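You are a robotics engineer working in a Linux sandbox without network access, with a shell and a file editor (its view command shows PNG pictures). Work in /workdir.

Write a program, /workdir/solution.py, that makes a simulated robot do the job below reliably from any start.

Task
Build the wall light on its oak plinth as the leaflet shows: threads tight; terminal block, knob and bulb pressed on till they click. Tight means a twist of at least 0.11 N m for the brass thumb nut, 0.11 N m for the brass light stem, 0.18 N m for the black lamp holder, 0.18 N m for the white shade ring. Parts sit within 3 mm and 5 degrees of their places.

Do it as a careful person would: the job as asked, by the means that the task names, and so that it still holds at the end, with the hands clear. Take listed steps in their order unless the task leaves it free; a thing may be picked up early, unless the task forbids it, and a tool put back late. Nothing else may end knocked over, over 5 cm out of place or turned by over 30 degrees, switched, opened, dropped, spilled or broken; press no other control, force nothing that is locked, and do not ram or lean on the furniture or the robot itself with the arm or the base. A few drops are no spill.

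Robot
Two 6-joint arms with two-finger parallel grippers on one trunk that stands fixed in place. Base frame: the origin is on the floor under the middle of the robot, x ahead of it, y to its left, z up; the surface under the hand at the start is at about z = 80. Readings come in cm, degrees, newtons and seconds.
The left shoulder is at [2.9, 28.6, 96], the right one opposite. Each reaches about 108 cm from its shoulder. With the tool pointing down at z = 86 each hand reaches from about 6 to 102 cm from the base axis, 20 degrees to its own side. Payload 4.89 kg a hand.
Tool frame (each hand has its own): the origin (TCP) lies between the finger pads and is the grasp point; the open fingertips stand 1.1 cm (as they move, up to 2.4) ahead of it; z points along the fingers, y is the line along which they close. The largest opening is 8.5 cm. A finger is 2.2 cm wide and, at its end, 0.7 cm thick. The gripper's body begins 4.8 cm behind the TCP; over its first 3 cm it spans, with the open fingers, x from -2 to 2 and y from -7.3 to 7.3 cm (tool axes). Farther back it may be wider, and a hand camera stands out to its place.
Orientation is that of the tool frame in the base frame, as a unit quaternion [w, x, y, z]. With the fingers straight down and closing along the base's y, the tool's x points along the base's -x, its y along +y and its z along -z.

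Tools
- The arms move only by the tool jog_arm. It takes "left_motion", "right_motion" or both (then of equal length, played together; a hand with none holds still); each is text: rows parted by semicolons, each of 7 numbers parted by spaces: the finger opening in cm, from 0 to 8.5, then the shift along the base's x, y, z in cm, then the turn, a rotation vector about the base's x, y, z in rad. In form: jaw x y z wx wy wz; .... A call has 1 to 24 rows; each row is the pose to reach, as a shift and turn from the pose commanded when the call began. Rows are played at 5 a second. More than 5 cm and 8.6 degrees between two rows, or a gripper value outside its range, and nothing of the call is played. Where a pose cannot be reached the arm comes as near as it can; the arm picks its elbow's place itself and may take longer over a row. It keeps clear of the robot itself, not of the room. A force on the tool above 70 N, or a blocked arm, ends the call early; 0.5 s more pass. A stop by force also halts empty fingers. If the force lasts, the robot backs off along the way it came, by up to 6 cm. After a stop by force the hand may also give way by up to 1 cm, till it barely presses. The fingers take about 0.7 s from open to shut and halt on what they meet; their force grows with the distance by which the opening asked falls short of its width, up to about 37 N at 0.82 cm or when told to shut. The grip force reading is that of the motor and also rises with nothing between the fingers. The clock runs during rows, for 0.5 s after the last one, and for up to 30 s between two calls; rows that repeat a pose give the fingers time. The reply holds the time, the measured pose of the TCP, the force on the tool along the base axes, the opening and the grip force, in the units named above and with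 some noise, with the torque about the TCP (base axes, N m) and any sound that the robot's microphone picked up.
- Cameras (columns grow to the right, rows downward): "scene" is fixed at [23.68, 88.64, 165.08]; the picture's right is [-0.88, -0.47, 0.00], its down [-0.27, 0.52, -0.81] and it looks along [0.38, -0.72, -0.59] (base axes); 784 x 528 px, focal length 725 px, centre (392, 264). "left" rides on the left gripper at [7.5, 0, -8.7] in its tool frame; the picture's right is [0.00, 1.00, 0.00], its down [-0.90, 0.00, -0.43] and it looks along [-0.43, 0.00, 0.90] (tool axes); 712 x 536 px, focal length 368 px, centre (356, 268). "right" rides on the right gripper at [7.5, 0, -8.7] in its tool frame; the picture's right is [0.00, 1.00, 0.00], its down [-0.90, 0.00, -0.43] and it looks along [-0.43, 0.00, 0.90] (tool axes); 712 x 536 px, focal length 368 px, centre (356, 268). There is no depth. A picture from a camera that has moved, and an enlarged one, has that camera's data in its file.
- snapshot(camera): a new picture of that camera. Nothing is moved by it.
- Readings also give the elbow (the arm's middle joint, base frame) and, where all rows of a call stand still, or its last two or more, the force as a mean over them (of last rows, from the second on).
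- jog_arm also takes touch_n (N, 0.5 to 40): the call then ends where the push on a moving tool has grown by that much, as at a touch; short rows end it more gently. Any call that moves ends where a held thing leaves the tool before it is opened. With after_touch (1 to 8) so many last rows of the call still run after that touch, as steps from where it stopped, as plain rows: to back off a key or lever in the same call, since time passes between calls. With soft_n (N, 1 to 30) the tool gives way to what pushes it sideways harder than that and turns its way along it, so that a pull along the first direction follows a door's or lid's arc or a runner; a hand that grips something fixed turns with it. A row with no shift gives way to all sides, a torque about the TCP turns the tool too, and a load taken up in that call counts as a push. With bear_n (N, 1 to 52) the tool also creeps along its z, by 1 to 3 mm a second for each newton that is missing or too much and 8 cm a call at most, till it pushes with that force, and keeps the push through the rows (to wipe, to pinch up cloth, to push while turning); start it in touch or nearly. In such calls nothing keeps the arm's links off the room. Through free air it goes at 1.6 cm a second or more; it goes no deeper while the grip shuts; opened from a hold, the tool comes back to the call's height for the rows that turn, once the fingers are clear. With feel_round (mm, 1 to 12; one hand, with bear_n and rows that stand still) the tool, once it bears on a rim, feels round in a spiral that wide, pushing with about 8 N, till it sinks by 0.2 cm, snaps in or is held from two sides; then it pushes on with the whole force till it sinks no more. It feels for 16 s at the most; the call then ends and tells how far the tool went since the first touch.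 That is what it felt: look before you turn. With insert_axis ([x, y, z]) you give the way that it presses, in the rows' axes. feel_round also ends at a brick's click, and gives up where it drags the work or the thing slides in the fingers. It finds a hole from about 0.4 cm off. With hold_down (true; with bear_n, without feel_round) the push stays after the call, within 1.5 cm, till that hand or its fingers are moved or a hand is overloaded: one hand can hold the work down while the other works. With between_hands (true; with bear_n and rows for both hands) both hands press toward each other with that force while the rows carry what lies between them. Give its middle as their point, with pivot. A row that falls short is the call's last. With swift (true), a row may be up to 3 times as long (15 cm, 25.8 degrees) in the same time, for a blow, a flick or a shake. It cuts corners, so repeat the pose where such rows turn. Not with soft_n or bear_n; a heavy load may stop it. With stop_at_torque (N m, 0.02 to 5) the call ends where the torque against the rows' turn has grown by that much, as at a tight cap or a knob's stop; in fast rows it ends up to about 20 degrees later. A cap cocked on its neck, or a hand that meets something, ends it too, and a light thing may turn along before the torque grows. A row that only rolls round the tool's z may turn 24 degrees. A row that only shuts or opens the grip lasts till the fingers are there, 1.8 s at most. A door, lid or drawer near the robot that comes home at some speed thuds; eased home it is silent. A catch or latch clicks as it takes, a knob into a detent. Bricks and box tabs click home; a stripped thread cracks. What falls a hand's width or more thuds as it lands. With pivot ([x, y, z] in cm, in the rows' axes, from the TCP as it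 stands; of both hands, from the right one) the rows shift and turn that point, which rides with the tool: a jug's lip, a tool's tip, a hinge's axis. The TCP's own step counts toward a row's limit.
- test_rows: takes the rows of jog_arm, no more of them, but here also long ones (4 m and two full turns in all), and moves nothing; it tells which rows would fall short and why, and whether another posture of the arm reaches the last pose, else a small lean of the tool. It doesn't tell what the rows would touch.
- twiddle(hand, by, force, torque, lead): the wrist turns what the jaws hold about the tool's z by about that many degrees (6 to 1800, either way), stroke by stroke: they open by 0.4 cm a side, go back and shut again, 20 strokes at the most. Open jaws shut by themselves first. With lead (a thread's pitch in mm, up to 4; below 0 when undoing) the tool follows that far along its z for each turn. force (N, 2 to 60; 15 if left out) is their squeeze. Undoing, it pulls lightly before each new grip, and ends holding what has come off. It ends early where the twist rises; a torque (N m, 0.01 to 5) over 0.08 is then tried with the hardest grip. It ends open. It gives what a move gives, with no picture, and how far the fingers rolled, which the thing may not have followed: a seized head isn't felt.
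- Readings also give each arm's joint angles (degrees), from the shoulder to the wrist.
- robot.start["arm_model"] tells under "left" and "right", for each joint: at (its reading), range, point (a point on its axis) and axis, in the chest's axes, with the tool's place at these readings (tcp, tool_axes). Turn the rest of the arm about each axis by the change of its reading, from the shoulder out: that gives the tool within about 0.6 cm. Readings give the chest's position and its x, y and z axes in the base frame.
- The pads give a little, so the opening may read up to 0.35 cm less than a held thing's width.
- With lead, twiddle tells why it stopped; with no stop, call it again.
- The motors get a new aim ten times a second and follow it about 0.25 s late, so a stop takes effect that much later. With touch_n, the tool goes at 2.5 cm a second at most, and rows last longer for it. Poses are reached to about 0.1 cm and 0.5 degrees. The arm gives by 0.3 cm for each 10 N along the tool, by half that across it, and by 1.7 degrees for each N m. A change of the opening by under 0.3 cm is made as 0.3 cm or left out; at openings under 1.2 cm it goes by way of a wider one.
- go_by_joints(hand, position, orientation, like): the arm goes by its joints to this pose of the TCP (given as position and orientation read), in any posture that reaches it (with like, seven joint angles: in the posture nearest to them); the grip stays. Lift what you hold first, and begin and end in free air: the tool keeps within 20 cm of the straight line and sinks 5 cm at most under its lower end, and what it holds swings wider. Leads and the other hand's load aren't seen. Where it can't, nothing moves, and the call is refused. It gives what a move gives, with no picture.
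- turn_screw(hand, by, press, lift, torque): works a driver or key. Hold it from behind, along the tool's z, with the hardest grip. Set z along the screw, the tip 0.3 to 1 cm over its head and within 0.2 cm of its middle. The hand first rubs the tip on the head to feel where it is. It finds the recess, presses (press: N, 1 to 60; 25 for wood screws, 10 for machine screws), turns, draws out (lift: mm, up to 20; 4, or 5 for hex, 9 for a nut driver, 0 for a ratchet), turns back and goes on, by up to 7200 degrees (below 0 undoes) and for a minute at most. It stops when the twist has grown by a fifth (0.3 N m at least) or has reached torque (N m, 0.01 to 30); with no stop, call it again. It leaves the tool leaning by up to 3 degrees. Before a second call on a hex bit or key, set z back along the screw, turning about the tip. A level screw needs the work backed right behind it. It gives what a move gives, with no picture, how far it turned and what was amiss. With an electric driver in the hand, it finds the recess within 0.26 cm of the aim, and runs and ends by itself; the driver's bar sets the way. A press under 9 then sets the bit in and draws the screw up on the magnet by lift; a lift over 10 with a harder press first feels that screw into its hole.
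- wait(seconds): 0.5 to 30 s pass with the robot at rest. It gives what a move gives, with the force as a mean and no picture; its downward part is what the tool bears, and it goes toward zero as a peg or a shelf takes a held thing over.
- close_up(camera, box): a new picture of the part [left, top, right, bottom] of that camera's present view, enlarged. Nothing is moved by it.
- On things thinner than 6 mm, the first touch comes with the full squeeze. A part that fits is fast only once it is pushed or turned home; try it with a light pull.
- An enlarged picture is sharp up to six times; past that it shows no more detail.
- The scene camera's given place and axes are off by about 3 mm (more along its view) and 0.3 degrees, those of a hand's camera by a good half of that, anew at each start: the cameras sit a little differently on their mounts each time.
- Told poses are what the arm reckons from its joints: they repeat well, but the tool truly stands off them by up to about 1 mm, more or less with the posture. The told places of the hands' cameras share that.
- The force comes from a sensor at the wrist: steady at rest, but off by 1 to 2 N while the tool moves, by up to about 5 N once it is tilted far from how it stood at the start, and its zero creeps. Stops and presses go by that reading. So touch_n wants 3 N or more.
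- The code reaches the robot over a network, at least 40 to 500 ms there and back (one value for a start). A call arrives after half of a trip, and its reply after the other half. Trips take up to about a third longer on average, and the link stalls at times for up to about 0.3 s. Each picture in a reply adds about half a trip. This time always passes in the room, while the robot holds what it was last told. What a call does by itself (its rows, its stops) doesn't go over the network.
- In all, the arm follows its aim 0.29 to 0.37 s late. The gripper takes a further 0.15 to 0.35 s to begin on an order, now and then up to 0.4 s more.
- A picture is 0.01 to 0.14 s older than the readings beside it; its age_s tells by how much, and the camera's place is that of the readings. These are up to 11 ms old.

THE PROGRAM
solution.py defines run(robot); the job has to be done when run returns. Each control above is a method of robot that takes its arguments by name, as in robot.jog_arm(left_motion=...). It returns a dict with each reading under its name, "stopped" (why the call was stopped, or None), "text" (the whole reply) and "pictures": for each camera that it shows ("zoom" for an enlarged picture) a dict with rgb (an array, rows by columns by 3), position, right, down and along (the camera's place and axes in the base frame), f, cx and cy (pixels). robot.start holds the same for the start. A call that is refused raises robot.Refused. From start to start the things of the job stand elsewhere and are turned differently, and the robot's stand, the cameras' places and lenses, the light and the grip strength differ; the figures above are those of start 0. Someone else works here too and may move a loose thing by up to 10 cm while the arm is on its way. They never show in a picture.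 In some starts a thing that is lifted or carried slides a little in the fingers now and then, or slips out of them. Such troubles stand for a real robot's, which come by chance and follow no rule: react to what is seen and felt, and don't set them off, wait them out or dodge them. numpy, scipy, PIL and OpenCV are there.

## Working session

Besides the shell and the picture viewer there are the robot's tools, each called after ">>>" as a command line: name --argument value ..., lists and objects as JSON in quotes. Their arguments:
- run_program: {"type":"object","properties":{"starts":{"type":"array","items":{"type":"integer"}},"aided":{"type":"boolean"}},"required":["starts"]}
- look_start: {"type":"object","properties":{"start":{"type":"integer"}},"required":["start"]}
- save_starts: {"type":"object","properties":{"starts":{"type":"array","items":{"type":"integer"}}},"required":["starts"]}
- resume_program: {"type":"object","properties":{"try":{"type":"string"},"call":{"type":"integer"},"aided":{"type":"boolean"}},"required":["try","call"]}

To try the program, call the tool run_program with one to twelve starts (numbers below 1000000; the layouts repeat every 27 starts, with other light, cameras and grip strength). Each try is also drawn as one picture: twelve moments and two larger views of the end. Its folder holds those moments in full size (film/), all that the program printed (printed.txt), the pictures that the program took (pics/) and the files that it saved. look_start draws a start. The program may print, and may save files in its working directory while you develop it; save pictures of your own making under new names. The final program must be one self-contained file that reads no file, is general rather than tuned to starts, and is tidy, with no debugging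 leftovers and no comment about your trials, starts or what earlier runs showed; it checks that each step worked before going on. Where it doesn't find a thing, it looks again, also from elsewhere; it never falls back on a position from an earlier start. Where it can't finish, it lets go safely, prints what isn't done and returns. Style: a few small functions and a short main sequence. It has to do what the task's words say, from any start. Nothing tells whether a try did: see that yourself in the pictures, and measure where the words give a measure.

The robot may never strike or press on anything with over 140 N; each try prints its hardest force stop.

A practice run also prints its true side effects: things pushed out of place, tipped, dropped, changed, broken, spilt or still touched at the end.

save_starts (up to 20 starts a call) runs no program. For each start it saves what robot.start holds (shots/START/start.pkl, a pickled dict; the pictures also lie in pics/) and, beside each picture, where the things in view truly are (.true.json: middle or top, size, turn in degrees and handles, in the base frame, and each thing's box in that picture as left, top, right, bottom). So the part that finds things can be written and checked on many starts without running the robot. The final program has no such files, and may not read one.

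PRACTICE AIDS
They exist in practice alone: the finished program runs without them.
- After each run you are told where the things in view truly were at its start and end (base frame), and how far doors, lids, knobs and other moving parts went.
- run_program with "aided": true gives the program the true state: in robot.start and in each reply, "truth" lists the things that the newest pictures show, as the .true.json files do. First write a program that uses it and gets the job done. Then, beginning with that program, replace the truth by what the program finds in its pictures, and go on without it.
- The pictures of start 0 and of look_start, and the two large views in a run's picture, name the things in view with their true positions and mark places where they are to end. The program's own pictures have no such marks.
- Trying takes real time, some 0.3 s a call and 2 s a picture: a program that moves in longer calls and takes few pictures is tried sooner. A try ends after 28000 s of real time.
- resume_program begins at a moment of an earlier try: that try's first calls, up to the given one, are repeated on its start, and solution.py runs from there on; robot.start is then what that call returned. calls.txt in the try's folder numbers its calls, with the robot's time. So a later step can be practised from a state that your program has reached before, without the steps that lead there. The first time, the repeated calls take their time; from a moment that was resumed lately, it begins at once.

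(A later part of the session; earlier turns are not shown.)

```bash
cd /workdir; sed -n 330,700p solution.py
```

```text
def fit(views, shape, guess, play, reach=0.5, finest=0.1, wobble=0.02):
    """The shape's pose near the guess, the share of its edges that the views confirm, and the length of those edges.

    The rows of play are the independent ways (shift in cm, turn in rad) by which the guess may be off;
    wobble is how far each camera may stand from its told place.
    """
    count, rng = len(play), np.random.default_rng(0)
    frame, drift = guess, np.zeros(count + 3 * len(views))
    for stage, reach in enumerate(np.geomspace(reach, finest, 1 + int(np.ceil(np.log(reach / finest) / np.log(2.2))))):
        found = [edge_offsets(v, shape, shifted(frame, wobble * d), reach) for v, d in zip(views, drift[count:].reshape(-1, 3))]
        growth, places, strength, length = map(np.vstack, zip(*found))
        if len(growth) < 20:
            return Match(guess, 0.0, 0.0)
        growth = np.hstack([growth @ play.T, wobble * block_diag(*[f[0][:, :3] for f in found])])
        steps = rng.normal(size=(24 if stage == 0 else 8, len(drift))) * np.minimum(1, 0.4 * reach / (abs(growth).max(0) + 1e-9))
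        steps[0], steps[:, count:] = 0, 0
        for width in np.geomspace(reach / 3.5, reach / 6, 6):
            miss = places - (steps @ growth.T)[..., None]
            match = strength * length / length.sum() * np.exp(-0.5 * (miss / width) ** 2)
            weight, pull = match.max(2), (match * miss).sum(2) / (match.sum(2) + 1e-12)
            stiffness = width ** 2 / 60
            normal = (growth.T * weight[:, None]) @ growth + stiffness * np.eye(len(drift))
            steps += np.linalg.solve(normal, ((weight * pull) @ growth - stiffness * (drift + steps))[..., None])[..., 0]
        best = np.argmax(weight.sum(1) - ((drift + steps) ** 2).sum(1) / 120)
        drift += steps[best]
        move, middle = steps[best, :count] @ play, carry(frame, shape.middle)
        frame = shifted(turned(frame, middle, move[3:], np.degrees(1)), move[:3])
    return Match(frame, weight[best].sum(), length.sum())


def freedom(shift, degrees, axes=np.eye(3), lever=np.zeros(3)):
    """The play for fit: shifts along, and turns about, the three axes; the lever leads from the pivot to the shape's middle."""
    shifts, turns = axes.T * np.reshape(shift, (-1, 1)), axes.T * np.radians(np.reshape(degrees, (-1, 1)))
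    rows = np.block([[shifts, np.zeros((3, 3))], [np.cross(turns, lever), turns]])
    return rows[rows.any(1)]


def edge_field(view, middle, step, half):
    """Edge strength in eight directions on a square of cells, step cm wide, and a function that tells a point's cell."""
    centre, depth = view.project(middle)
    cell = step * view.f / depth
    down, right = np.gradient(view.sample(centre + cell * np.mgrid[-half:half + 1, -half:half + 1].T, 0.6 * cell), axis=(0, 1))
    slopes = np.array([np.linalg.norm(np.cos(t) * down - np.sin(t) * right, axis=2) for t in np.arange(8) * np.pi / 8], np.float32)
    crisp = np.maximum(slopes - np.roll(slopes, 4, 0), 0) ** 2
    return crisp / (crisp + 0.035 ** 2), lambda points: (view.project(points)[0] - centre) / cell


def search(views, shape, attitudes, middle, span):
    """The shape in each attitude at its best place around the middle."""
    step = max(shape.size / 22, 0.07)
    shifts = np.mgrid[-span:span:step, -span:span:step, -span:span:2 * step].reshape(3, -1).T
    roam, rim, fields, found = int(2 * span / step), int(1.7 * shape.size / step), [], []
    for view in views:
        field, cells = edge_field(view, middle, step, roam + rim)
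        windows = np.lib.stride_tricks.sliding_window_view(field, (2 * roam + 1,) * 2, (1, 2))
        fields.append((view, windows, cells, np.clip(cells(middle + shifts) + roam, 0, 2 * roam).round().astype(int).T))
    for attitude in attitudes:
        frame, total, length = pose(middle) @ attitude @ pose(-shape.middle), 0, 1
        for view, windows, cells, (column, row) in fields:
            points, pieces = (a[::2] for a in view.edges(shape, frame))
            way = cells(points + pieces) - cells(points)
            x, y = np.clip(cells(points) + rim, 0, 2 * rim).round().astype(int).T
            lengths, directions = np.linalg.norm(way, axis=1), np.round(np.arctan2(way[:, 1], way[:, 0]) * 8 / np.pi).astype(int) % 8
            total = total + np.tensordot(lengths.astype(np.float32), windows[directions, y, x], 1)[row, column]
            length += lengths.sum()
        total = total * (carry(frame, shape.skin)[:, 2].min() + shifts[:, 2] > TABLE - 0.5)
        found.append(Match(shifted(frame, shifts[total.argmax()]), total.max() / length, length))
    return found


def merit(match, greed=0.4):
    """Ranks rival poses: well confirmed edges count, and by greed so does explaining more of them."""
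    return (match.score - 0.15) * match.length ** greed


def attitudes(name, tilts):
    """Ways in which a thing may be turned as it rests."""
    spins = dict(plinth=range(0, 360, 8), block=range(0, 180, 15)).get(name, [0])
    return [turn(Z, way) @ turn(Y, tilt) @ turn(Z, spin) for tilt in tilts for spin in (spins if tilt != 90 else {0, 90} & {*spins})
            for way in np.linspace(0, 360, max(1, round(24 * np.sin(np.radians(tilt)))), endpoint=False)]


def identify(views, name, middle, span, tilts, rivals=5, finest=0.1, wobble=0.02, greed=0.4):
    """The best pose of a thing that lies within span of the middle, tilted about as much as one of the tilts."""
    shape, tried, rank = SHAPES[name], [], functools.partial(merit, greed=greed)
    axes = [0, 2] if name in KEYED else [2]
    for frame, _, _ in sorted(search(views, shape, attitudes(name, tilts), middle, span), key=rank, reverse=True):
        if len(tried) < rivals and all(max(angle(frame[:3, k], other[:3, k]) for k in axes) > 22 for other in tried):
            tried.append(frame)
    swing = 8 * (len(tilts) > 1)
    return max((fit(views, shape, frame, freedom(0.4, (swing, swing, 8 * (name in KEYED)), frame[:3, :3]),
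                    max(shape.size / 7, 2.5 * finest), finest, wobble) for frame in tried), key=rank)


def line_up_holes(views, frame):
    """The rose's pose, turned so that its two holes lie on small dark spots."""
    frames = [frame @ turn(Z, spin) for spin in range(180)]
    holes, darkness = np.array([carry(option, [PLACES["nut1"], PLACES["nut2"]]) for option in frames]), 0
    for view in views:
        pixels, depth = view.project(holes)
        size = 0.32 * view.f / depth.mean()
        darkness += (view.sample(pixels, 1.5 * size) - view.sample(pixels, 0.4 * size))[..., 0] * view.shows(holes)
    return frames[np.tanh(darkness).sum(1).argmax()]


def settle(views, name, match):
    """Refines the pose of a part that stands upright on the table or the board; others just get their spin tidied."""
    shape, frame = SHAPES[name], line_up_holes(views, match.pose) if name == "rose" else match.pose
    level = pose(carry(frame, shape.middle)) @ turn(Z, heading(frame[:3, 0])) @ pose(-shape.middle)
    floors = TABLE + np.array([0, BOARD_TOP, PLINTH_TOP + PLACES["bulb"][2]])
    cap_hidden = name == "bulb" and abs(level[2, 3] - floors).min() < 0.5
    if angle(frame[:3, 2], Z) < 5 or cap_hidden:
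        drop = min((floor - level[2, 3] for floor in (TABLE, TABLE + BOARD_TOP)), key=abs)
        rests = abs(drop) < 0.3
        upright = fit(views, shape, shifted(level, rests * drop * Z), freedom((0.2, 0.2, 0.02 if rests else 0.2), (0, 0, 3 * (name in KEYED))), 0.25)
        if upright.score > 0.8 * match.score or cap_hidden:
            return upright.pose
    return frame if name in KEYED else frame @ turn(Z, heading(frame[2]))


# ---------------------------------------------------------------- the hands

OPEN, ROLL = 8.5, 160
DOWN = np.diag([-1.0, 1.0, -1.0, 1.0])
MOUNT = pose((7.5, 0, -8.7), np.column_stack([Y, unit(np.array([-0.903, 0, -0.43])), unit(np.array([-0.43, 0, 0.903]))]))


def fingertip(gap):
    """How far the fingertips stand ahead of the TCP."""
    return np.interp(gap, [0, 2.5, 4, 5.5, 7, 8.5], [2.42, 2.4, 2.26, 2.0, 1.63, 1.1])


def pad_marks(gap):
    """The edges of the finger pads that a hand's own camera sees."""
    tip, ends = fingertip(gap), []
    for side in (-1, 1):
        face, inner, outer, rear, front = *(side * (gap / 2 + d) for d in (0, 0.115, 0.64)), tip - 3.75, tip - 0.37
        ends += [[(1.1, y, rear), (1.1, y, front)] for y in (inner, outer)]
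        ends += [[(1.1, inner, z), (1.1, outer, z)] for z in (rear, front)]
        ends += [[(-1.1, face, rear + 0.6), (-1.1, face, front)], [(-0.7, face, tip), (0.7, face, tip)]]
    return Shape(Marks(np.add(ends, (0.07, 0, -0.02))))


@functools.lru_cache(None)
def finger_screen(gap):
    """What the fingers and their links hide, a little enlarged."""
    tip = fingertip(gap)
    return Shape(Box((4.6, 8, 4), (0, 0, -8.7)), *[box for side in (-1, 1) for box in (
        Box((2.3, 0.9, 3.9), (0, side * (gap / 2 + 0.4), tip - 3.85)),
        Box((1.8, 1.5, 3.2), (0, side * (gap / 2 + 0.8), tip - 4.0)),
        Box((4.0, 4.5, 6.0), (0, side * (gap / 2 + 2.2), tip - 9.7)))])


@functools.lru_cache(None)
def gripper_balls(gap):
    """Balls (x, y, z, radius) that fill the gripper and its camera."""
    tip, face = fingertip(gap), gap / 2
    finger = [(x, face + y, tip, 0) for x in (-1.1, 0, 1.1) for y in (0, 0.75)]
    finger += [(x, face + 0.4, tip - back, 0.4) for x in (-0.75, 0, 0.75) for back in (0.4, 1.1, 1.8)]
    finger += [(x, face + 0.8, tip - 2.7, 0.8) for x in (-0.4, 0.4)]
    finger += [(0, face + 1.4, tip - 4.2, 1.4), (0, face + 1.3, tip - 6, 2), (0, 4.8, -7.5, 2.1)]
    body = [(0, 0, -9.5, 3.9), (0, 0, -13, 3.9), (0, 0, -17, 4.4), (0, 0, -21, 5.2), (7, 0, -10.5, 2.8), (4.5, 0, -11.5, 2)]
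    return np.vstack([finger, np.multiply(finger, [1, -1, 1, 1]), body])


class Hand:
    """One arm: its readings, kinematics, moves and camera.

    While it has a part, held is that part's label and grasp tells how; clicked is the last part heard to click home.
    """

    def __init__(self, robot, side):
        self.robot, self.side, self.sign = robot, side, 1 if side == "left" else -1
        self.shoulder, self.mount, self.whole = np.array([6, 42 * self.sign, 96]), MOUNT, robot.start["pictures"][side]
        self.rest = pose((38, 50 * self.sign, 114)) @ DOWN
        self.jaw, self.held, self.grasp, self.clicked = OPEN, None, None, None
        self.read(robot.start)

    def read(self, reply, aim=None):
        w, *xyz = reply[self.side + "_orientation"]
        self.pose = pose(reply[self.side + "_position"], Rotation.from_quat([*xyz, w]).as_matrix())
        self.gap, self.twist = reply[self.side + "_finger_gap"], reply[self.side + "_moment"][2]
        self.aim = aim if aim is not None and np.less(apart(self.pose, aim), (0.1, 0.5)).all() else self.pose

    def part(self):
        """The pose of the held part."""
        return self.pose @ inv(self.grasp.hold)

    def empty(self):
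        """Whether the fingers have shut on nothing."""
        return self.gap < self.grasp.width / 3

    def joints(self, tool):
        """The wrist's middle, the far end of its link, the forearm's end, and the direction of the link."""
        wrist = carry(tool, -24.2 * Z)
        x, y, _ = wrist - self.shoulder
        way = np.arctan2(y, x) + self.sign * np.arcsin(13.4 / max(np.hypot(x, y), 13.4))
        side = np.array([-np.sin(way), np.cos(way), 0])
        link = unit(np.cross(tool[:3, 2], side))
        return wrist, wrist - 10 * link, wrist - 10 * link + 13.4 * self.sign * side, link

    def slack(self, tool):
        """The reach that the arm has to spare at a tool pose."""
        return 81.7 - np.linalg.norm(self.joints(tool)[2] - self.shoulder)

    def roll(self, tool):
        link = self.joints(tool)[3]
        return np.degrees(np.arctan2(link @ tool[:3, 1], -link @ tool[:3, 0]))

    def fold(self, tool):
        """How far the tool is bent sideways toward the forearm."""
        _, link_end, forearm, _ = self.joints(tool)
        return 90 - angle(tool[:3, 2], forearm - link_end)

    def reaches(self, *tools):
        return all(self.slack(tool) > 0.4 and abs(self.roll(tool)) < ROLL + 6 and -80 < self.fold(tool) < 50 for tool in tools)

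    def leaned(self, tool):
        """The pose, leaned outward just enough to come within reach."""
        axis = unit(np.cross(tool[:3, 3] - self.shoulder, Z))
        options = (turned(tool, tool[:3, 3], axis, lean) for lean in range(0, 40, 2))
        return next((option for option in options if self.slack(option) > 0.4), tool)

    def effort(self, tool):
        """A mild preference for poses near the present one."""
        rolls = self.roll(self.aim), self.roll(tool)
        swing = angle(self.aim[:3, 2], tool[:3, 2])
        return (abs(rolls[1] - rolls[0]) + abs(rolls[1]) / 3 + swing) / 100 + apart(self.aim, tool)[0] / 50

    def balls(self, tool, gap):
        """The middles and radii of balls that fill the gripper and the end of the arm."""
        gripper, (wrist, link_end, forearm, _) = gripper_balls(round(gap, 1)), self.joints(tool)
        arm = [wrist, (wrist + link_end) / 2, link_end, (link_end + forearm) / 2, forearm, forearm + 10 * unit(self.shoulder - forearm)]
        return np.vstack([carry(tool, gripper[:, :3]), arm]), np.r_[gripper[:, 3], [6.0] * len(arm)]

    def line(self, start, goal, step=4.5):
        """Poses along the straight way, with the wrist rolling within its range."""
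        rolls = self.roll(start), self.roll(goal)
        first, last = (p @ turn(Z, -roll) for p, roll in zip((start, goal), rolls))
        swing = Rotation.from_matrix(last[:3, :3] @ first[:3, :3].T).as_rotvec()
        shift, roll = goal[:3, 3] - start[:3, 3], rolls[1] - rolls[0]
        spin = max(np.linalg.norm(np.degrees(swing) + roll * p[:3, 2]) for p in (start, goal))
        count = int(np.ceil(max(np.linalg.norm(shift) / step, spin / 8, 1)))
        return [pose(start[:3, 3] + t * shift, Rotation.from_rotvec(t * swing).as_matrix() @ first[:3, :3]) @ turn(Z, rolls[0] + t * roll)
                for t in np.arange(1, count + 1) / count]

    def motion(self, poses, jaw):
        """The poses as rows, with turns that run on past a half turn."""
        rows, last = [], np.zeros(3)
        for tool in poses:
            spin = Rotation.from_matrix(tool[:3, :3] @ self.aim[:3, :3].T).as_rotvec()
            last = spin - 2 * np.pi * unit(spin) * (np.linalg.norm(spin - last) > np.pi)
            rows.append(" ".join(f"{value:.4f}" for value in (jaw, *(tool[:3, 3] - self.aim[:3, 3]), *last)))
        return {self.side + "_motion": "; ".join(rows)}

    def can_play(self, poses, jaw):
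        """Whether the arm gets through the poses in its present posture."""
        sample = poses[::-1 - len(poses) // 25][::-1]
        with contextlib.suppress(self.robot.Refused):
            return "fall short" not in self.robot.test_rows(**self.motion(sample, min(jaw, OPEN)))["text"]
        return False

    def play(self, poses, jaw=None, **options):
        """Runs through the poses; tells whether it got to the end without a stop."""
        self.jaw = self.jaw if jaw is None else min(jaw, OPEN)
        for first in range(0, len(poses), 24):
            batch = poses[first:first + 24]
            try:
                reply = self.robot.jog_arm(**self.motion(batch, self.jaw), **options)
            except self.robot.Refused as refusal:
                raise Mishap(f"a move was refused ({refusal})") from refusal
            self.read(reply, None if reply["stopped"] else batch[-1])
            if "snap" in reply["text"]:
                self.clicked = self.held
            if self.held and self.empty():
                raise Mishap("it slipped out of the fingers")
            if reply["stopped"]:
                return False
        return True

    def move(self, goal, jaw=None, step=4.5, settle=2, **options):
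        return self.play(self.line(self.aim, goal, step) + [goal] * settle, jaw, **options)

    def grip(self, jaw):
        self.play([self.aim], jaw)

    def view(self, picture, tool=None):
        tool = self.pose if tool is None else tool
        centre = picture["cx"] - 0.5, picture["cy"] - 0.5
        return View(picture["rgb"], tool @ self.mount, picture["f"], centre, [(finger_screen(round(self.gap, 1)), tool)])

    def snapshot(self):
        return self.view(self.robot.snapshot(camera=self.side)["pictures"][self.side])

    def close_up(self, points):
        """An enlarged picture that shows the points."""
        size = np.array(self.whole["rgb"].shape[1::-1])
        pixels = np.clip(self.view(self.whole).project(points)[0], 0, size)
        half = size / 2 * np.clip((np.ptp(pixels, axis=0) / size).max(), 1 / 6, 1)
        middle = np.clip((pixels.min(0) + pixels.max(0)) / 2, half, size - half)
        box = np.round([*(middle - half), *(middle + half)]).astype(int).tolist()
        return self.view(self.robot.close_up(camera=self.side, box=box)["pictures"]["zoom"])

    def calibrate(self):
        """Finds the camera's place on its mount from where it sees the finger pads."""
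        marks = pad_marks(self.gap)
        view = self.close_up(carry(self.pose, corners(marks, 0.6)))
        view.screens = []
        match = fit([view], marks, self.pose, freedom(0.3, 0), 0.6, 0.06)
        if match.score > 0.35:
            self.mount = inv(match.pose) @ self.pose @ self.mount


# ---------------------------------------------------------------- reading wide pictures

CELL = 0.25
GROUND = np.stack(np.meshgrid(np.arange(32, 104, CELL), np.arange(-64, 64, CELL), [TABLE + 1.8], indexing="ij"), -1)[:, :, 0]

# How each thing stands out from its surroundings: its colours (brightness, redness, yellowness), radius, hole and length.
Patch = namedtuple("Patch", "colours radius hole length", defaults=(0, 0))
BRASS, BLACK, WHITE = [(-0.6, 0.1, 0.6), (0, 0.3, 0.7)], [(-0.5, -0.05, -0.08)], [(0.25, 0, -0.03)]
PATCHES = dict(plinth=Patch([(0, 0.3, 0.45)], 8.5), rose=Patch(BRASS, 5.5), shade=Patch([(-0.5, -0.6, 0)], 7), cup=Patch(BRASS, 2.2),
               stem=Patch(BRASS, 0.9, length=4.4), holder=Patch(BLACK, 1.9), bulb=Patch(WHITE, 2.2), ring=Patch(WHITE, 2.1, hole=1.5),
               knob=Patch(BLACK, 1.4), block=Patch([(0.2, 0.5, 0.5), (0.4, 0.05, 0.05)], 0.9, length=1.2), nut=Patch(BRASS, 0.9))


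def contrast_filters(patch):
    """Filters that set a patch against its rim, one for each way that it may point."""
    x, y = np.mgrid[-48:49, -48:49] * CELL
    for t in np.arange(12 if patch.length else 1) * np.pi / 12:
        distance = np.hypot(np.maximum(abs(x * np.cos(t) + y * np.sin(t)) - patch.length / 2, 0), y * np.cos(t) - x * np.sin(t))
        inner = (distance >= patch.hole) & (distance <= patch.radius)
        outer = ~inner & (distance < 1.3 * patch.radius + 0.6)
        yield inner / inner.sum() - outer / outer.sum()


def spots(views, name):
    """Places where a patch of the thing's colour and size stands out, with how clearly, the clearest first."""
    patch, total, weights = PATCHES[name], 0, 0.2
    colours, width = np.array(patch.colours), 2 * patch.radius + patch.length / 2
    for view in views:
        seen = ndimage.binary_erosion(view.shows(GROUND[::4, ::4]), border_value=1)
        weight = np.kron(seen, np.ones((4, 4))) * unit(view.eye - GROUND)[..., 2] ** 6
        flat = np.clip((view.sample(view.project(GROUND)[0], 0.8) - [4.3, 0, 0]) * 80 + 128, 0, 255).astype(np.uint8)
        contrast = (flat.astype(np.float32) - cv2.medianBlur(flat, int(min(2.5 * width, 30) / CELL) | 1)) / 80
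        along = contrast @ unit(colours).T
        aside = np.sqrt(np.maximum((contrast ** 2).sum(2, keepdims=True) - along ** 2, 0))
        likeness = np.maximum((along - 0.7 * aside) / np.linalg.norm(colours, axis=1), 0).max(2)
        total, weights = total + weight * np.tanh(likeness), weights + weight
    clarity = np.max([cv2.filter2D(total / weights, -1, kernel) for kernel in contrast_filters(patch)], 0)
    peaks = (clarity == ndimage.maximum_filter(clarity, int(width / CELL))) & (clarity > 0.1)
    return sorted(zip(GROUND[peaks], clarity[peaks]), key=lambda spot: -spot[1])


def rough_match(views, name, place):
    """The thing's pose at a spot, from the nearest wide views."""
    around = place + 2 * np.array([X, -X, Y, -Y])
    views = sorted(views, key=lambda view: np.linalg.norm(view.eye - place) - 10 * view.shows(around).sum())[:4]
    tilts = dict(plinth=[0], rose=[0], shade=[0], bulb=[0, 70], stem=[0, 90], holder=[0, 90], block=[0, 25, 90]).get(name, [0, 20])
    span = 1.4 + SHAPES[name].size / 15
    return identify(views, name, place + 0.15 * SHAPES[name].high[2] * Z, span, tilts, rivals=2, finest=0.25, wobble=0.08)


def raised_points(left, right, known):
    """Points that stand above the table, from two pictures taken a sideways step apart; sight lines to known points are left out."""
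    lens, pad = np.array([[left.f, 0, left.centre[0]], [0, left.f, left.centre[1]], [0, 0, 1]]), 176
    aligned = cv2.warpPerspective(right.rgb, lens @ (inv(left.camera) @ right.camera)[:3, :3] @ inv(lens), left.rgb.shape[1::-1])
    pair = [np.pad((255 * (rgb / 255) ** 0.6).astype(np.uint8), ((0, 0), (pad, 0), (0, 0))) for rgb in (left.rgb, aligned)]
    matcher = cv2.StereoSGBM_create(16, pad - 16, 5, 400, 2400, 1, 31, 12, 150, 1, cv2.STEREO_SGBM_MODE_SGBM_3WAY)
    shift = matcher.compute(*pair)[:, pad:] / 16
```

```bash
cd /workdir; sed -n 700,1050p solution.py
```

```text
    shift = matcher.compute(*pair)[:, pad:] / 16
    texture = abs(cv2.Sobel(cv2.GaussianBlur(pair[0][:, pad:], (0, 0), 1.2), cv2.CV_32F, 1, 0)).max(2)
    v, u = np.nonzero((shift > 16) & (texture > 10))
    depth = left.f * np.linalg.norm(right.eye - left.eye) / shift[v, u]
    points = carry(left.camera, np.column_stack([u, v, np.ones(len(u))]) @ inv(lens).T * depth[:, None])
    low = abs(points[:, 2] - TABLE) < 1.5
    points = points[points[:, 2] > np.median(np.r_[points[low, 2], TABLE]) + 1.5]
    for view in left, right:
        points = points[cKDTree(view.project(known)[0]).query(view.project(points)[0], distance_upper_bound=9)[0] > 8]
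        for a, b in SIGNS:
            points = points[view.shows(points + 0.6 * (a * view.camera[:3, 0] + b * view.camera[:3, 1]))]
    return points


def solid_points(points):
    """One point for each half centimetre of the larger clusters; stray points are left out."""
    cells = np.floor(points - points.min(0)).astype(int)
    counts = np.zeros(cells.max(0) + 1, int)
    np.add.at(counts, tuple(cells.T), 1)
    clusters = ndimage.label(counts > 3, np.ones((3, 3, 3)))[0]
    cluster = clusters[tuple(cells.T)]
    points = points[(cluster > 0) & (np.bincount(clusters.ravel())[cluster] > 45)]
    return points[np.unique(np.round(points * 2), axis=0, return_index=True)[1]]


# ---------------------------------------------------------------- the bench, and moving over it

HIT = 1000


class Bench:
    """What is known of the work: the lamp's frame, the parts built and loose, and points on everything else.

    It also keeps the places where a part was sought in vain, the tool poses in which a grip was tried,
    and whether the lamp is lost, so that it has to be looked for.
    """

    def __init__(self, robot):
        self.hands = [Hand(robot, "left"), Hand(robot, "right")]
        self.lamp, self.built, self.loose, self.clutter = None, [], {}, np.zeros((0, 3))
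        self.misses, self.grips, self.lost = [], [], True

    def set_lamp(self, frame):
        self.lamp = shifted(frame, (TABLE + PLINTH_TOP - frame[2, 3]) * Z)

    def place(self, label):
        return self.lamp @ pose(PLACES[label])

    def middle(self, label):
        return carry(self.loose.get(label, pose()), SHAPES[kind(label)].middle)

    def over_lamp(self, label):
        x, y, height = carry(inv(self.lamp), self.middle(label)) - SHAPES["plinth"].middle
        return np.hypot(x, y) < 14 and height > 1.5

    def miss(self, label, why):
        """Notes that the part could not be had where it seemed to be."""
        self.misses.append((kind(label), self.middle(label)))
        return Mishap(why)

    def missed(self, label, place=None):
        """How often the part was sought in vain, at a place or anywhere."""
        return sum(name == kind(label) and (place is None or np.linalg.norm((at - place)[:2]) < 2.5) for name, at in self.misses)

    def twin_at(self, label, place):
        """Whether a like part is built in at a place, and could be taken for this one."""
        return any(kind(other) == kind(label) and np.linalg.norm((self.place(other)[:3, 3] - place)[:2]) < 1.2 for other in self.built)

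    def on_place(self, label, frame):
        """Whether a part at this pose has gone on its place, if not yet all the way."""
        part, (x, y, height) = PARTS[kind(label)], (inv(self.place(label)) @ frame)[:3, 3]
        return np.hypot(x, y) < 0.8 and -1 < height < part.rest + 0.4 * (part.entry - part.rest)

    def caught(self, label, frame):
        """Whether a thread or a catch may hold a part at this pose, so that it must not be lifted."""
        return (PARTS[kind(label)].pitch or PARTS[kind(label)].clicks) and self.on_place(label, frame)

    def things(self, *but):
        fixed = [] if self.lamp is None else ["board", "stands", "plinth", "bracket", "shaft", *self.built]
        frames = {label: self.place(label) for label in fixed} | self.loose
        return [(SHAPES[kind(label)], frame) for label, frame in frames.items() if label not in but]

    def obstacles(self, *but):
        return cKDTree(np.vstack([self.clutter] + [carry(frame, shape.skin) for shape, frame in self.things(*but)]), balanced_tree=False)


def crowding(obstacles, hand, tool, gap, loaded=False, fingers=1.5):
    """How hemmed in the hand is at a pose: 0 in the open, over HIT where it would hit something."""
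    middles, radii = hand.balls(tool, gap)
    if loaded:
        skin = SHAPES[kind(hand.held)].skin
        skin = carry(tool @ inv(hand.grasp.hold), skin[::len(skin) // 100])
        middles, radii = np.vstack([middles, skin]), np.r_[radii, np.full(len(skin), 0.2)]
    clear = obstacles.query(middles, eps=0.03, distance_upper_bound=9)[0] - radii
    free, near_miss = np.minimum(clear, middles[:, 2] - radii - TABLE), clear[radii > 2.5].min() < 0.9
    tight = np.maximum(1 - free / np.where(radii < 1, fingers, 2.5), 0)
    return 3 * tight.max() ** 2 + (tight ** 2).sum() / 10 + 15 * near_miss + HIT * (free.min() < 0.02)


def travel(bench, hand, goal, jaw=None):
    """Takes the hand to the goal by a way that is clear, for the fingers as they are and as they will be, and not needlessly high."""
    obstacles, clutter, gaps = bench.obstacles(), cKDTree(bench.clutter), {round(hand.gap, 1), round(jaw or hand.gap, 1)}

    def risk(tool):
        middles, radii = hand.balls(tool, max(gaps))
        berth = (clutter.query(middles, eps=0.03, distance_upper_bound=9)[0] - radii).min()
        low, close = max(0, TABLE + 9 - tool[2, 3]), np.clip(3 - berth, 0, 3)
        return max(crowding(obstacles, hand, tool, gap, hand.held) for gap in gaps) + low / 20 + 3 * close ** 2

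    def cost(*points):
        way = [tool for a, b in zip(points, points[1:]) for tool in hand.line(a, b, 2)]
        return sum(0.2 + risk(tool) for tool in way[:-1])

    def way_up(tool, height):
        starts = [tool], [tool, shifted(tool, -12 * X)], [tool, hand.leaned(tool @ pose(-12 * Z))]
        ways = [[*start, hand.leaned(shifted(start[-1], max(height - start[-1][2, 3], 0) * Z))] for start in starts]
        return ways[0] if cost(*ways[0]) < 20 else min(ways, key=lambda way: cost(*way))

    ways = [[hand.aim, goal]]
    for rise in 0, 2, 5, 9, 14, 20, 28:
        height = max(hand.aim[2, 3], goal[2, 3]) + rise
        out, back = way_up(hand.aim, height), way_up(goal, height)[::-1]
        ways += [out + back] + [out + [pose((55, 20 * hand.sign, height)) @ DOWN] + back] * (rise in (9, 20))
    for best, way in sorted(((cost(*way), way) for way in ways), key=lambda option: option[0]):
        poses = [tool for a, b in zip(way, way[1:]) if not np.allclose(a, b) for tool in hand.line(a, b) + [b]] + [goal]
        if hand.can_play(poses, jaw or hand.jaw):
            if hand.play(poses, jaw, **(dict(touch_n=5) if best > HIT else {})):
                return
            raise Mishap("the arm was stopped on its way")
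    raise Mishap("the arm has no way there")


def take_turn(bench, hand):
    """Sends the other hand to its rest."""
    for other in bench.hands:
        if other is not hand and apart(other.pose, other.rest)[0] > 3:
            travel(bench, other, other.rest, OPEN)


# ---------------------------------------------------------------- looking

STATIONS = (62, 34, 0, -28), (54, 22, 140, 25), (78, 12, 140, 25), (78, 42, 140, 25)  # the camera's x and y, the tool's yaw and tilt
TILTS = dict(rose=[0, 15, 30], shade=[0, 15, 30], block=[0, 17, 34, 90, 180], bulb=[0, 55, 67, 80])


def note_part(bench, label, views, least):
    """Notes the likeliest place of a loose part in wide views; tells whether one was at least that likely."""
    name, best = kind(label), least
    others = [carry(frame, shape.skin) for shape, frame in bench.things(label, "board", "stands" * (name == "bulb"))]
    hollows = [bench.middle(other) + 0.6 * np.array([X, -X, Y, -Y, Z]) for other in bench.loose if other != label]
    taken, found = cKDTree(np.vstack(others + hollows)[:, :2]), None
    for place, clarity in spots(views, name):
        clarity *= 0.4 ** bench.missed(label, place) / (1 + (np.linalg.norm(place - bench.lamp[:3, 3]) / 50) ** 8)
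        if 0.6 * clarity > best and taken.query(place[:2])[0] > 0.4 and place[0] < bench.lamp[0, 3] + 15:
            match = rough_match(views, name, place)
            if clarity * match.score > best and carry(match.pose, SHAPES[name].skin)[:, 2].min() < TABLE + 2:
                best, found = clarity * match.score, match.pose
    if found is not None:
        bench.loose[label] = found
    return found is not None


def note_lamp(bench, views):
    """Notes where the plinth stands; one that was seen before is still near there, with its dimmer on the same side."""
    places, middle = [place for place, _ in spots(views, "plinth")[:3]], SHAPES["plinth"].middle
    if bench.lamp is not None:
        places = [place for place in [*places, carry(bench.lamp, middle)] if np.linalg.norm(place - bench.lamp[:3, 3]) < 15]
    match = max((rough_match(views, "plinth", place) for place in places), key=merit, default=None)
    if match is not None and match.score > 0.2:
        reverse = bench.lamp is not None and angle(match.pose[:3, 0], bench.lamp[:3, 0]) > 90
        bench.set_lamp(turned(match.pose, carry(match.pose, middle), Z, 180 * reverse))
    if bench.lamp is None:
        raise Mishap("the plinth is not in sight")
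    bench.lost = False


def note_scene(bench, views):
    """Notes the lamp, the loose parts and the clutter from pairs of wide views."""
    if bench.lost:
        note_lamp(bench, views)
    bench.loose = {}
    for name, label in itertools.product(PATCHES, STEPS):
        if kind(label) == name and label not in bench.built:
            note_part(bench, label, views, 0.01 if label == STEPS[len(bench.built)] else 0.05)
    known = np.vstack([carry(frame, shape.skin) for shape, frame in bench.things("board")])
    points = np.vstack([raised_points(*pair, known) for pair in zip(views[::2], views[1::2])])
    off_board = (abs(carry(inv(bench.lamp), points) - SHAPES["board"].middle)[:, :2] > [32, 15]).any(1)
    unseen = np.mgrid[18:19, -70:70:2, -3:32:2].reshape(3, -1).T + bench.lamp[:3, 3]
    bench.clutter = np.vstack([solid_points(points[off_board]), unseen])


def survey(bench, label):
    """Photographs the whole bench from above with both hands, from other places after a miss; tells whether the part is seen."""
    views, other = [], len(bench.misses) % 3
    for hand in bench.hands:
        take_turn(bench, hand)
        for (x, y, yaw, tilt), side in itertools.product(STATIONS, (-3, 3)):
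            camera = pose((x - 2 * other, (y + 4 * other) * hand.sign, TABLE + 48)) @ turn(Z, yaw * hand.sign) @ turn(Y, tilt) @ DOWN
            travel(bench, hand, camera @ pose((-7.5, side, 8.7)), OPEN)
            views.append(hand.snapshot())
    note_scene(bench, views)
    return label in bench.loose


def nearest_hand(bench, point):
    return max(bench.hands, key=lambda hand: hand.slack(pose(point) @ DOWN))


def viewpoints(bench, hand, label, middle, radius):
    """Two tool poses, a sideways step apart, from which a ball of this radius is well seen."""
    obstacles, screens, options = bench.obstacles(label), bench.things(label, "board", "bracket", "shaft"), []
    marks = middle + 0.6 * radius * np.array([X, -X, Y, -Y, 0 * Z])
    turn_round = 130 * bench.missed(label)
    for yaw, tilt, extra in itertools.product(range(0, 360, 30), (0, 20, 45), (0, 5)):
        distance = radius + 3.5 + extra
        tool = pose(middle) @ turn(Z, yaw) @ turn(Y, tilt) @ DOWN @ pose((0.4 * distance - 4, 0, -distance))
        pair = [hand.leaned(tool @ pose((0, side, 0))) for side in (-2.7, 2.7)]
        if hand.reaches(*pair):
            wish = 1 - np.cos(np.radians(yaw - turn_round))
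            options.append((hand.effort(tool) / 2 + wish + tilt / 20 + extra / 4, pair))
    best, choice = 100, None
    for cost, pair in sorted(options, key=lambda option: option[0]):
        if cost < best:
            cost += sum(crowding(obstacles, hand, tool, OPEN) + 8 * (1 - hand.view(hand.whole, tool).behind(screens).shows(marks).mean()) for tool in pair)
            best, choice = min((best, choice), (cost, pair), key=lambda option: option[0])
    if choice is None:
        raise Mishap("there is no room to look at it")
    return choice


def look(bench, hand, label, middles, radius):
    """For each of some balls of this radius, two enlarged pictures taken a sideways step apart."""
    middle, rows = np.mean(middles, 0), []
    take_turn(bench, hand)
    for tool in viewpoints(bench, hand, label, middle, max(radius, np.linalg.norm(middles - middle, axis=1).max())):
        travel(bench, hand, tool, OPEN)
        outline = (radius + 1.3) * np.array([X, -X, Y, -Y]) @ (hand.pose @ hand.mount)[:3, :3].T
        rows.append([hand.close_up(at + outline).behind(bench.things(label, "board")) for at in middles])
    return list(zip(*rows))


def recognise(bench, views, label, middle, span):
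    """The part's best match around the middle, and the share of it that is in sight; a like part that is built in counts for none."""
    name = kind(label)
    match = identify(views, name, middle, span, TILTS.get(name, range(0, 181, 15)), greed=1 if name == "bulb" else 0.4)
    in_sight = max(view.shows(view.edges(SHAPES[name], match.pose)[0]).mean() for view in views)
    return match, 0 if bench.twin_at(label, match.pose[:3, 3]) else in_sight


def examine(bench, hand, label, last=False):
    """Measures a loose part's pose from close by, and once more if it lay off the middle of the pictures."""
    name, middle = kind(label), bench.middle(label)
    views, = look(bench, hand, label, [middle], SHAPES[name].radius)
    match, in_sight = recognise(bench, views, label, middle, 1.5 if name == "stem" else 1.1)
    if match.score < (0.5 if name == "nut" else 0.4) or in_sight < 0.5:
        raise bench.miss(label, "it is not where it was seen")
    bench.loose[label] = settle(views, name, match)
    if np.linalg.norm(bench.middle(label) - middle) > 1.5 and not last:
        examine(bench, hand, label, last=True)


def resting_places(bench, label, step):
    """Places for a part's middle: on its own place, and all over the lamp at this spacing."""
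    shape, skin = SHAPES[kind(label)], bench.obstacles(label).data
    places = carry(bench.lamp, np.mgrid[-11:7.5:step, -6:7.5:step, :1].reshape(3, -1).T)
    for place in places:
        tops = [skin[np.linalg.norm((skin - place - off)[:, :2], axis=1) < 0.5, 2].max() for off in (X, -X, Y, -Y, 0 * Z)]
        place[2] = np.median(tops) + min(shape.middle[2], shape.high[0])
    return np.vstack([places, carry(bench.place(label), shape.middle + 0.5 * Z)])


def search_lamp(bench, label):
    """Searches the lamp, patch by patch, for a part that has dropped on it; tells whether it is seen."""
    radius, best, found = SHAPES[kind(label)].radius, 0.4 + 0.12 * 0.6 ** bench.missed(label), None
    span = 1.6 + radius / 3
    places = resting_places(bench, label, 1.6 * span)
    pairs = look(bench, nearest_hand(bench, bench.lamp[:3, 3]), label, places, radius + span - 1)
    for place in places:
        match, in_sight = recognise(bench, pairs.pop(0), label, place, span)
        worth = match.score * in_sight * 0.93 ** bench.missed(label, match.pose[:3, 3])
        if worth > best:
            best, found = worth, match.pose
    if found is not None:
        bench.loose[label] = found
    return found is not None


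def search_nearby(bench, label):
    """Searches the bench round the part's last place; tells whether it is seen."""
    middle = np.r_[bench.middle(label)[:2], TABLE + 2]
    views, = look(bench, nearest_hand(bench, middle), label, [middle], 21)
    return note_part(bench, label, views, 0.06)


def may_have_stayed(bench, label):
    """Whether the part last rested on something, and has not been missed there; on the lamp, not too often."""
    skin = carry(bench.loose[label], SHAPES[kind(label)].skin)
    gap = min(bench.obstacles(label).query(skin)[0].min(), skin[:, 2].min() - TABLE)
    return gap < 1 and bench.missed(label, bench.middle(label)) < (4 if bench.over_lamp(label) else 1)


# ---------------------------------------------------------------- gripping and setting down

# hold: the tool's pose in the part's frame; incline: the tool's tilt against the part's axis, positive with the camera up.
Grasp = namedtuple("Grasp", "hold width incline shallow")
SQUARE, SIDEWAYS = (0, -10, 10, -20, 20), (-25, 30, 45, 62, 70, 80, 90, 100, 115, 135, -45, -72, -90, -115, -135)
ENDWISE = "stem", "nut", "knob"


def grasps(name, incline):
    """The grasps of a part at one incline, from all round its axis."""
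    part = PARTS[name]
    places = [(part.tips + 1.1 * np.sin(np.radians(abs(incline))), 0)]
    if incline in SIDEWAYS:
        places = itertools.product(part.sides, (part.depth, part.depth - 0.3))
    for (height, depth), spin in itertools.product(places, range(0, 360, 90 if name == "block" else 15)):
        width = 3.0 if name == "block" and spin % 180 else part.width
        tips = turn(Z, spin) @ pose(height * Z)
        if name == "shade":
            tips = tips @ pose(7 * Y) @ turn(X, -RIM_FLARE) @ turn(Z, 180 * (spin % 30 > 0))
        if name in ENDWISE and abs(incline) == 90 and height == part.sides[1]:
            tips, width = turn(Z, spin) @ pose(SHAPES[name].middle) @ turn(X, 90), SHAPES[name].high[2]
        yield Grasp(tips @ turn(Y, incline) @ DOWN @ pose((depth - fingertip(width)) * Z), width, incline, incline in SIDEWAYS and depth < part.depth)


def way_back(name, grasp):
    """The step along the tool that takes the fingertips clear of the part."""
    skin = carry(inv(grasp.hold), SHAPES[name].skin)
    return pose((skin[:, 2].min() - fingertip(grasp.width) - 1.5) * Z)


def hover_height(label):
    base = PARTS[kind(label)].base
    return PLACES[base][2] + SHAPES[base].high[2] + 1 - PLACES[label][2]


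def seat_turns(bench, hand, label, grasp):
    """The turns about its axis in which the hand can bring a part down on its place."""
    place = bench.place(label)
    return [turn(Z, spin) for spin in range(0, 360, 180 if kind(label) in KEYED else 15)
            if hand.reaches(*[shifted(place, up * Z) @ turn(Z, spin) @ grasp.hold for up in (0, hover_height(label))])]


def fitters(bench, label):
    """The hands, each with an incline, that can fit a part: square on if any can, else leaning."""
    name = kind(label)
    able = [[(hand, incline) for hand in bench.hands if seat_turns(bench, hand, label, next(grasps(name, incline)))]
            for incline in ((0, -10, -25) if name == "bulb" else (0, -10))]
    return sum(able, []) if name == "bulb" else able[0] or able[1]
```

```bash
cd /workdir; sed -n 1050,1400p solution.py
```

```text
def free_places(bench, hand, obstacles):
    """The three most open places on the bare table in front of the board."""
    places = [bench.lamp[:3, 3] * [1, 0.5, 0] + [x, y, TABLE] for x in (-23, -29) for y in range(-24, 25, 6)]
    return sorted(places, key=lambda place: abs(place[1] - hand.aim[1, 3] / 4) / 20 - min(obstacles.query(place)[0], 9))[:3]


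def landing(bench, hand, name, grasp, obstacles):
    """The tool pose that stands a part up on a free place, or failing that lays it there with its top toward the robot."""
    up, shape, back = unit(grasp.hold[:3, 2] * [-1, -1, 0]), SHAPES[name], way_back(name, grasp)
    lying = pose(axes=[-Z, np.cross(Z, up), up]) @ pose(-shape.middle)
    for attitude, spins in [(pose(), range(0, 360, 30))] + [(lying, range(-45, 46, 15))] * (grasp.incline in SIDEWAYS):
        attitude = shifted(attitude, -carry(attitude, shape.skin)[:, 2].min() * Z)
        tools = [pose(place) @ turn(Z, spin) @ attitude @ grasp.hold for place in free_places(bench, hand, obstacles) for spin in spins]
        options = [(hand.effort(tool) + sum(crowding(obstacles, hand, at, grasp.width + 1.6, fingers=0.5) for at in (tool, tool @ back)), tool)
                   for tool in tools if hand.reaches(tool)]
        cost, tool = min(options, key=lambda option: option[0], default=(HIT, None))
        if cost < 13:
            return tool
    return None


def best_grasp(bench, label):
    """The best way to take a loose part: the hand, the grasp, the opening, and whether it serves to fit the part."""
    name, frame, obstacles, fitting = kind(label), bench.loose[label], bench.obstacles(label), fitters(bench, label)
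    options, best, choice = [], 60, None
    for incline in SQUARE + SIDEWAYS:
        for grasp, hand in itertools.product(grasps(name, incline), bench.hands):
            tool = frame @ grasp.hold
            if tool[2, 2] < -0.2 and hand.reaches(tool):
                direct = (hand, incline) in fitting and grasp.width == PARTS[name].width
                cost = hand.effort(tool) + angle(tool[:3, 2], -Z) / 30 + min(abs(incline), 70) / 15 + 7 * (not direct)
                again = sum(abs(tool[:3, 1] @ other[:3, 1]) > 0.9 and apart(tool, other)[0] < 3 for other in bench.grips)
                options.append((cost + 2 * grasp.shallow + 6 * again, hand, grasp, direct))
    for cost, hand, grasp, direct in sorted(options, key=lambda option: option[0]):
        tool, back = frame @ grasp.hold, way_back(name, grasp)
        if cost < best and hand.reaches(tool @ back) and crowding(obstacles, hand, tool, grasp.width) < HIT:
            cost, opening = min((cost + 1 / margin + crowding(obstacles, hand, tool, grasp.width + margin, fingers=0.8)
                                 + crowding(obstacles, hand, tool @ back, grasp.width + margin) / 2, grasp.width + margin) for margin in (1.6, 0.8))
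            if cost < best and not direct:
                down = landing(bench, hand, name, grasp, obstacles)
                cost += 100 if down is None else angle((down @ inv(grasp.hold))[:3, 2], Z) / 9
            if cost < best:
                best, choice = cost, (hand, grasp, opening, direct)
    if choice is None:
        raise bench.miss(label, "there is no room to grip it")
    return choice


def picker(bench, label):
    """The hand that will likely fetch a part: one that reaches it, and if possible can fit it."""
    fitting, above = [hand for hand, _ in fitters(bench, label)], pose(bench.loose[label][:3, 3] + 6 * Z) @ DOWN
    return min(bench.hands, key=lambda hand: 3 * max(0, 1 - hand.slack(above)) - hand.slack(above) / 50 + 8 * (hand not in fitting))


def locate(bench, label):
    """Seeks a loose part ever more widely, till a close look confirms it."""
    if bench.lost:
        survey(bench, label)
    searches = [survey, search_lamp]
    if label in bench.loose:
        searches = [may_have_stayed, search_nearby, *(reversed(searches) if bench.over_lamp(label) else searches)]
    for search in searches:
        with contextlib.suppress(Mishap):
            if search(bench, label):
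                return examine(bench, picker(bench, label), label)
    raise bench.miss(label, "it is not in sight")


def pick(bench, label):
    """Takes up a loose part; returns the hand, and whether the part can be fitted as it is held."""
    hand, grasp, opening, direct = best_grasp(bench, label)
    tool, back = bench.loose[label] @ grasp.hold, way_back(kind(label), grasp)
    take_turn(bench, hand)
    travel(bench, hand, tool @ back, opening)
    bench.grips.append(tool)
    if hand.move(tool, step=0.5, settle=1, touch_n=6):
        hand.grasp = grasp
        hand.grip(0)
        if abs(hand.gap + 0.1 - grasp.width) < 0.3 and not hand.empty():
            hand.held = label
            if bench.caught(label, bench.loose.pop(label)):
                return hand, True
            hand.move(hand.leaned(shifted(tool @ back, (1 + tool[2, 2]) * Z)), step=1.5)
            return hand, direct
        hand.grip(opening)
    hand.move(tool @ back, step=2)
    raise bench.miss(label, "the fingers did not find it")


def check_hold(hand, view):
    """Corrects the grasp from a picture of the part between the fingers."""
    name, shape = kind(hand.held), SHAPES[kind(hand.held)]
    lever = carry(hand.part(), shape.middle) - carry(hand.pose, 1.5 * Z)
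    steady, slid = (fit([view], shape, hand.part(), freedom(shift, swing, hand.pose[:3, :3], lever), reach, 0.06)
                    for shift, swing, reach in (((0.08, 0.02, 0.06), (0.3, 1, 0.7), 0.25), ((0.5, 0.04, 0.5), (5 if name == "shade" else 1, 12, 3), 0.8)))
    match = slid if slid.score > 1.15 * steady.score else steady
    if match.score < 0.25:
        raise Mishap("it sits askew in the fingers")
    hand.grasp = hand.grasp._replace(hold=inv(match.pose) @ hand.pose)


def look_at_held(hand):
    return hand.close_up(carry(hand.part(), corners(SHAPES[kind(hand.held)], 0.8)))


def let_go(bench, hand):
    """Opens the fingers and draws them straight back."""
    label, hand.held = hand.held, None
    bench.loose[label] = hand.part()
    hand.grip(hand.grasp.width + 1)
    hand.move(hand.leaned(hand.aim @ way_back(kind(label), hand.grasp)), step=1.5)


def set_down(bench, hand):
    """Puts the held part on the bare table."""
    tool = landing(bench, hand, kind(hand.held), hand.grasp, bench.obstacles())
    if tool is None:
        raise Mishap("there is no room to set it down")
    frame = tool @ inv(hand.grasp.hold)
    travel(bench, hand, shifted(tool, 2 * Z))
    with contextlib.suppress(Mishap):
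        check_hold(hand, look_at_held(hand))
    hand.move(shifted(frame @ hand.grasp.hold, 0.8 * Z), step=0.5, touch_n=4)
    hand.move(shifted(frame @ hand.grasp.hold, -0.8 * Z), step=0.15, settle=0, touch_n=3)
    let_go(bench, hand)


def fetch(bench, label):
    """Gets a part into a hand that can fit it, standing it up or handing it over on the table if need be."""
    for _ in range(5):
        locate(bench, label)
        hand, direct = pick(bench, label)
        if direct:
            return hand
        set_down(bench, hand)
    raise Mishap("it does not stay standing")


# ---------------------------------------------------------------- fitting parts to the lamp


def height_over(bench, hand):
    return hand.part()[2, 3] - bench.place(hand.held)[2, 3]


def aim_at_place(bench, hand):
    """Looks at the part's place and at the part in the fingers; returns the tool pose that joins them."""
    label, obstacles = hand.held, bench.obstacles()
    base = PARTS[kind(label)].base
    shape, screens = SHAPES[base], bench.things(base, "board", "plinth")

    def seated(spin):
        return bench.place(label) @ spin @ hand.grasp.hold

    def hidden(tool):
        view = hand.view(hand.whole, tool).behind(screens + [(SHAPES[kind(label)], tool @ inv(hand.grasp.hold))])
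        points = view.edges(shape, bench.place(base))[0]
        return 1 - view.shows(points[points[:, 2] > points[:, 2].max() - 4]).mean()

    spin = min(seat_turns(bench, hand, label, hand.grasp), default=None,
               key=lambda spin: hand.effort(seated(spin)) + crowding(obstacles, hand, seated(spin), hand.gap + 1) - min(hand.slack(seated(spin)), 3) / 3)
    if spin is None:
        raise Mishap("its place is out of reach as it is held")
    hover = shifted(seated(spin), hover_height(label) * Z)
    asides = [hand.leaned(shifted(hover @ pose((-x, y, 0)), 2 * Z)) for x in (4.5, 8) for y in (0, -5, 5, -10, 10)]
    travel(bench, hand, min(asides, key=lambda tool: 10 * hidden(tool) + apart(tool, hover)[0] / 4 + crowding(obstacles, hand, tool, hand.gap, True)))
    first = hand.close_up(carry(bench.place(base), corners(shape, 0.5))).behind(screens + [(SHAPES[kind(label)], hand.part())])
    travel(bench, hand, hover)
    second = look_at_held(hand)
    check_hold(hand, second)
    views = [first, second.behind(screens + [(SHAPES[kind(label)], hand.part())])]
    match = fit(views, shape, bench.place(base), freedom((0.3, 0.3, 0.07), (0, 0, 1 * (base in KEYED))), 0.6, 0.08)
    if match.score < 0.25:
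        bench.lost = True
        raise Mishap("its place is not where it was")
    bench.set_lamp(match.pose @ inv(pose(PLACES[base])))
    return seated(spin)


def bear_down(hand, force, **options):
    """Pushes down with a force; tells whether the tool sank."""
    before = hand.pose[2, 3]
    hand.play([hand.aim] * 5, bear_n=force, insert_axis=[0, 0, -1], **options)
    return hand.pose[2, 3] < before - 0.06


def lower(bench, hand, goal):
    """Lets the part down by touch, and feels round for its place if it comes to rest too high."""
    part, hover = PARTS[kind(hand.held)], hover_height(hand.held)
    hand.aim = hand.pose
    hand.move(shifted(goal, hover * Z))
    heights = np.r_[np.arange(hover, part.entry + 0.3, -0.5), np.arange(part.entry + 0.2, part.rest - 0.5, -0.2)]
    hand.play([shifted(goal, height * Z) for height in heights], touch_n=3)
    for _ in range(4):
        if not bear_down(hand, 4) or height_over(bench, hand) < part.rest + 0.1:
            break
    if not bench.on_place(hand.held, hand.part()):
        bear_down(hand, 8, feel_round=3)


def press(hand):
    """Pushes the part home; tells whether it clicked."""
    for force in (20, 24, 28, 32):
        if hand.clicked != hand.held:
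            bear_down(hand, force)
    return hand.clicked == hand.held


def seat(bench, hand):
    """Puts the held part on its place, and clicks it home if it is of that kind."""
    for _ in range(3):
        if not bench.on_place(hand.held, hand.part()):
            lower(bench, hand, aim_at_place(bench, hand))
        if bench.on_place(hand.held, hand.part()) and (not PARTS[kind(hand.held)].clicks or press(hand)):
            return
        hand.move(shifted(hand.aim, (hover_height(hand.held) - height_over(bench, hand)) * Z), step=1)
    raise Mishap("it does not go on its place")


def wind(hand, degrees, pitch, **options):
    """Turns the tool clockwise about the part's axis, sinking by the pitch for each turn."""
    square = angle(hand.aim[:3, 2], -Z) < 2
    steps = np.ones(int(abs(degrees) / (23 if square else 8)) + 3)
    steps[[0, -1]], steps[[1, -2]] = 0.35, 0.7
    axis, about = hand.aim[:3, 2] if square else -Z, hand.part()[:3, 3]
    return hand.play([shifted(turned(hand.aim, about, axis, a), -pitch * a / 360 * Z) for a in np.cumsum(steps) / steps.sum() * degrees], **options)


def stroke_range(hand, frame, grasp):
    """The first tool pose of the longest clockwise stroke about a part's axis, and the stroke's length."""
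    zero = hand.roll(frame @ grasp.hold)
    tools = [frame @ turn(Z, zero - roll) @ grasp.hold for roll in range(-ROLL, ROLL + 1, 5)]
    stroke = max((list(run) for free, run in itertools.groupby(tools, lambda tool: hand.slack(tool) > 0.3) if free), key=len)
    return stroke[0], 5 * (len(stroke) - 1)


def regrip(bench, hand):
    """Opens, goes back round the part and shuts again; returns the stroke now open and the twist read while free."""
    label, name = hand.held, kind(hand.held)
    grasp = next(grasps(name, hand.grasp.incline))
    start, stroke = stroke_range(hand, shifted(bench.place(label), PARTS[name].pitch * Z), grasp)
    hand.held = None
    hand.grip(grasp.width + 0.8)
    wind(hand, hand.roll(start) - hand.roll(hand.aim), 0)
    hand.move(start)
    hand.held, hand.grasp, idle = label, grasp, hand.twist
    hand.grip(0)
    return stroke, idle


def tighten(bench, hand):
    """Creeps on while reading the twist; tells whether it rose well past what is asked."""
    need, twists = PARTS[kind(hand.held)].torque, []
    stroke, idle = regrip(bench, hand)
    for _ in range(min(stroke // 5, 24)):
        wind(hand, 5, 0)
        twists.append(hand.twist - idle)
        if twists[-1] > 1.75 * need or sum(twist > 1.15 * need for twist in twists) > 6:
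            return True
        if len(twists) > 8 and max(twists[-3:]) < 0.05:
            break
    return False


def screw(bench, hand):
    """Runs the part down its thread, stroke by stroke, and tightens it."""
    part, done = PARTS[kind(hand.held)], 0
    start, stroke = stroke_range(hand, bench.place(hand.held), hand.grasp)
    stroke -= hand.roll(hand.aim) - hand.roll(start)
    while done < 360 * (part.rest / part.pitch + 4):
        if stroke > 10 and not wind(hand, stroke, part.pitch, stop_at_torque=0.75 * part.torque) and tighten(bench, hand):
            return
        done += max(stroke, 10)
        stroke = regrip(bench, hand)[0]
    raise Mishap("it does not come tight")


def verify(bench, hand, label):
    """Checks by sight that the part sits at its place, with a second look from elsewhere if in doubt."""
    shape, place = SHAPES[kind(label)], bench.place(label)

    def sits(frame):
        return apart(frame, place)[0] < 0.45 and abs(frame[2, 3] - place[2, 3]) < 0.3 and angle(frame[:3, 2], Z) < 5

    view = hand.close_up(carry(place, corners(shape, 0.6))).behind(bench.things(label, "board", "plinth", "bracket", "shaft", "holder", "stem"))
    match = fit([view], shape, place, freedom((0.07, 0.07, 0.3), (2, 2, 2 * (label in KEYED))), 0.5)
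    if match.score < 0.25 or not sits(match.pose):
        examine(bench, hand, label)
        if not sits(bench.loose[label]):
            raise Mishap("it does not sit right")


# ---------------------------------------------------------------- the job


def install(bench, label):
    hand = fetch(bench, label)
    seat(bench, hand)
    if PARTS[kind(label)].pitch:
        screw(bench, hand)
    let_go(bench, hand)
    verify(bench, hand, label)
    del bench.loose[label]
    bench.built.append(label)
    bench.grips = []


def free_hands(bench):
    """Leaves both hands empty after a mishap."""
    for hand in bench.hands:
        if hand.held and not hand.empty() and not bench.on_place(hand.held, hand.part()):
            try:
                set_down(bench, hand)
            except Mishap:
                if hand.held and not hand.empty():
                    hand.move(shifted(hand.aim, (TABLE - hand.aim[2, 3]) * Z), step=0.5, settle=0, touch_n=3)
        if hand.held:
            let_go(bench, hand)


def complete(bench, label):
    """Does one step, starting it afresh after each mishap; tells whether it is done."""
    for _ in range(10):
        try:
            free_hands(bench)
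            install(bench, label)
            return True
        except Mishap as mishap:
            print(f"{label}: {mishap}")
    return False


def run(robot):
    bench = Bench(robot)
    for hand in bench.hands:
        hand.calibrate()
    done = all(complete(bench, label) for label in STEPS)
    with contextlib.suppress(Mishap):
        free_hands(bench)
        take_turn(bench, None)
    print("The wall light is built." if done else "Not done: " + ", ".join(label for label in STEPS if label not in bench.built))
```

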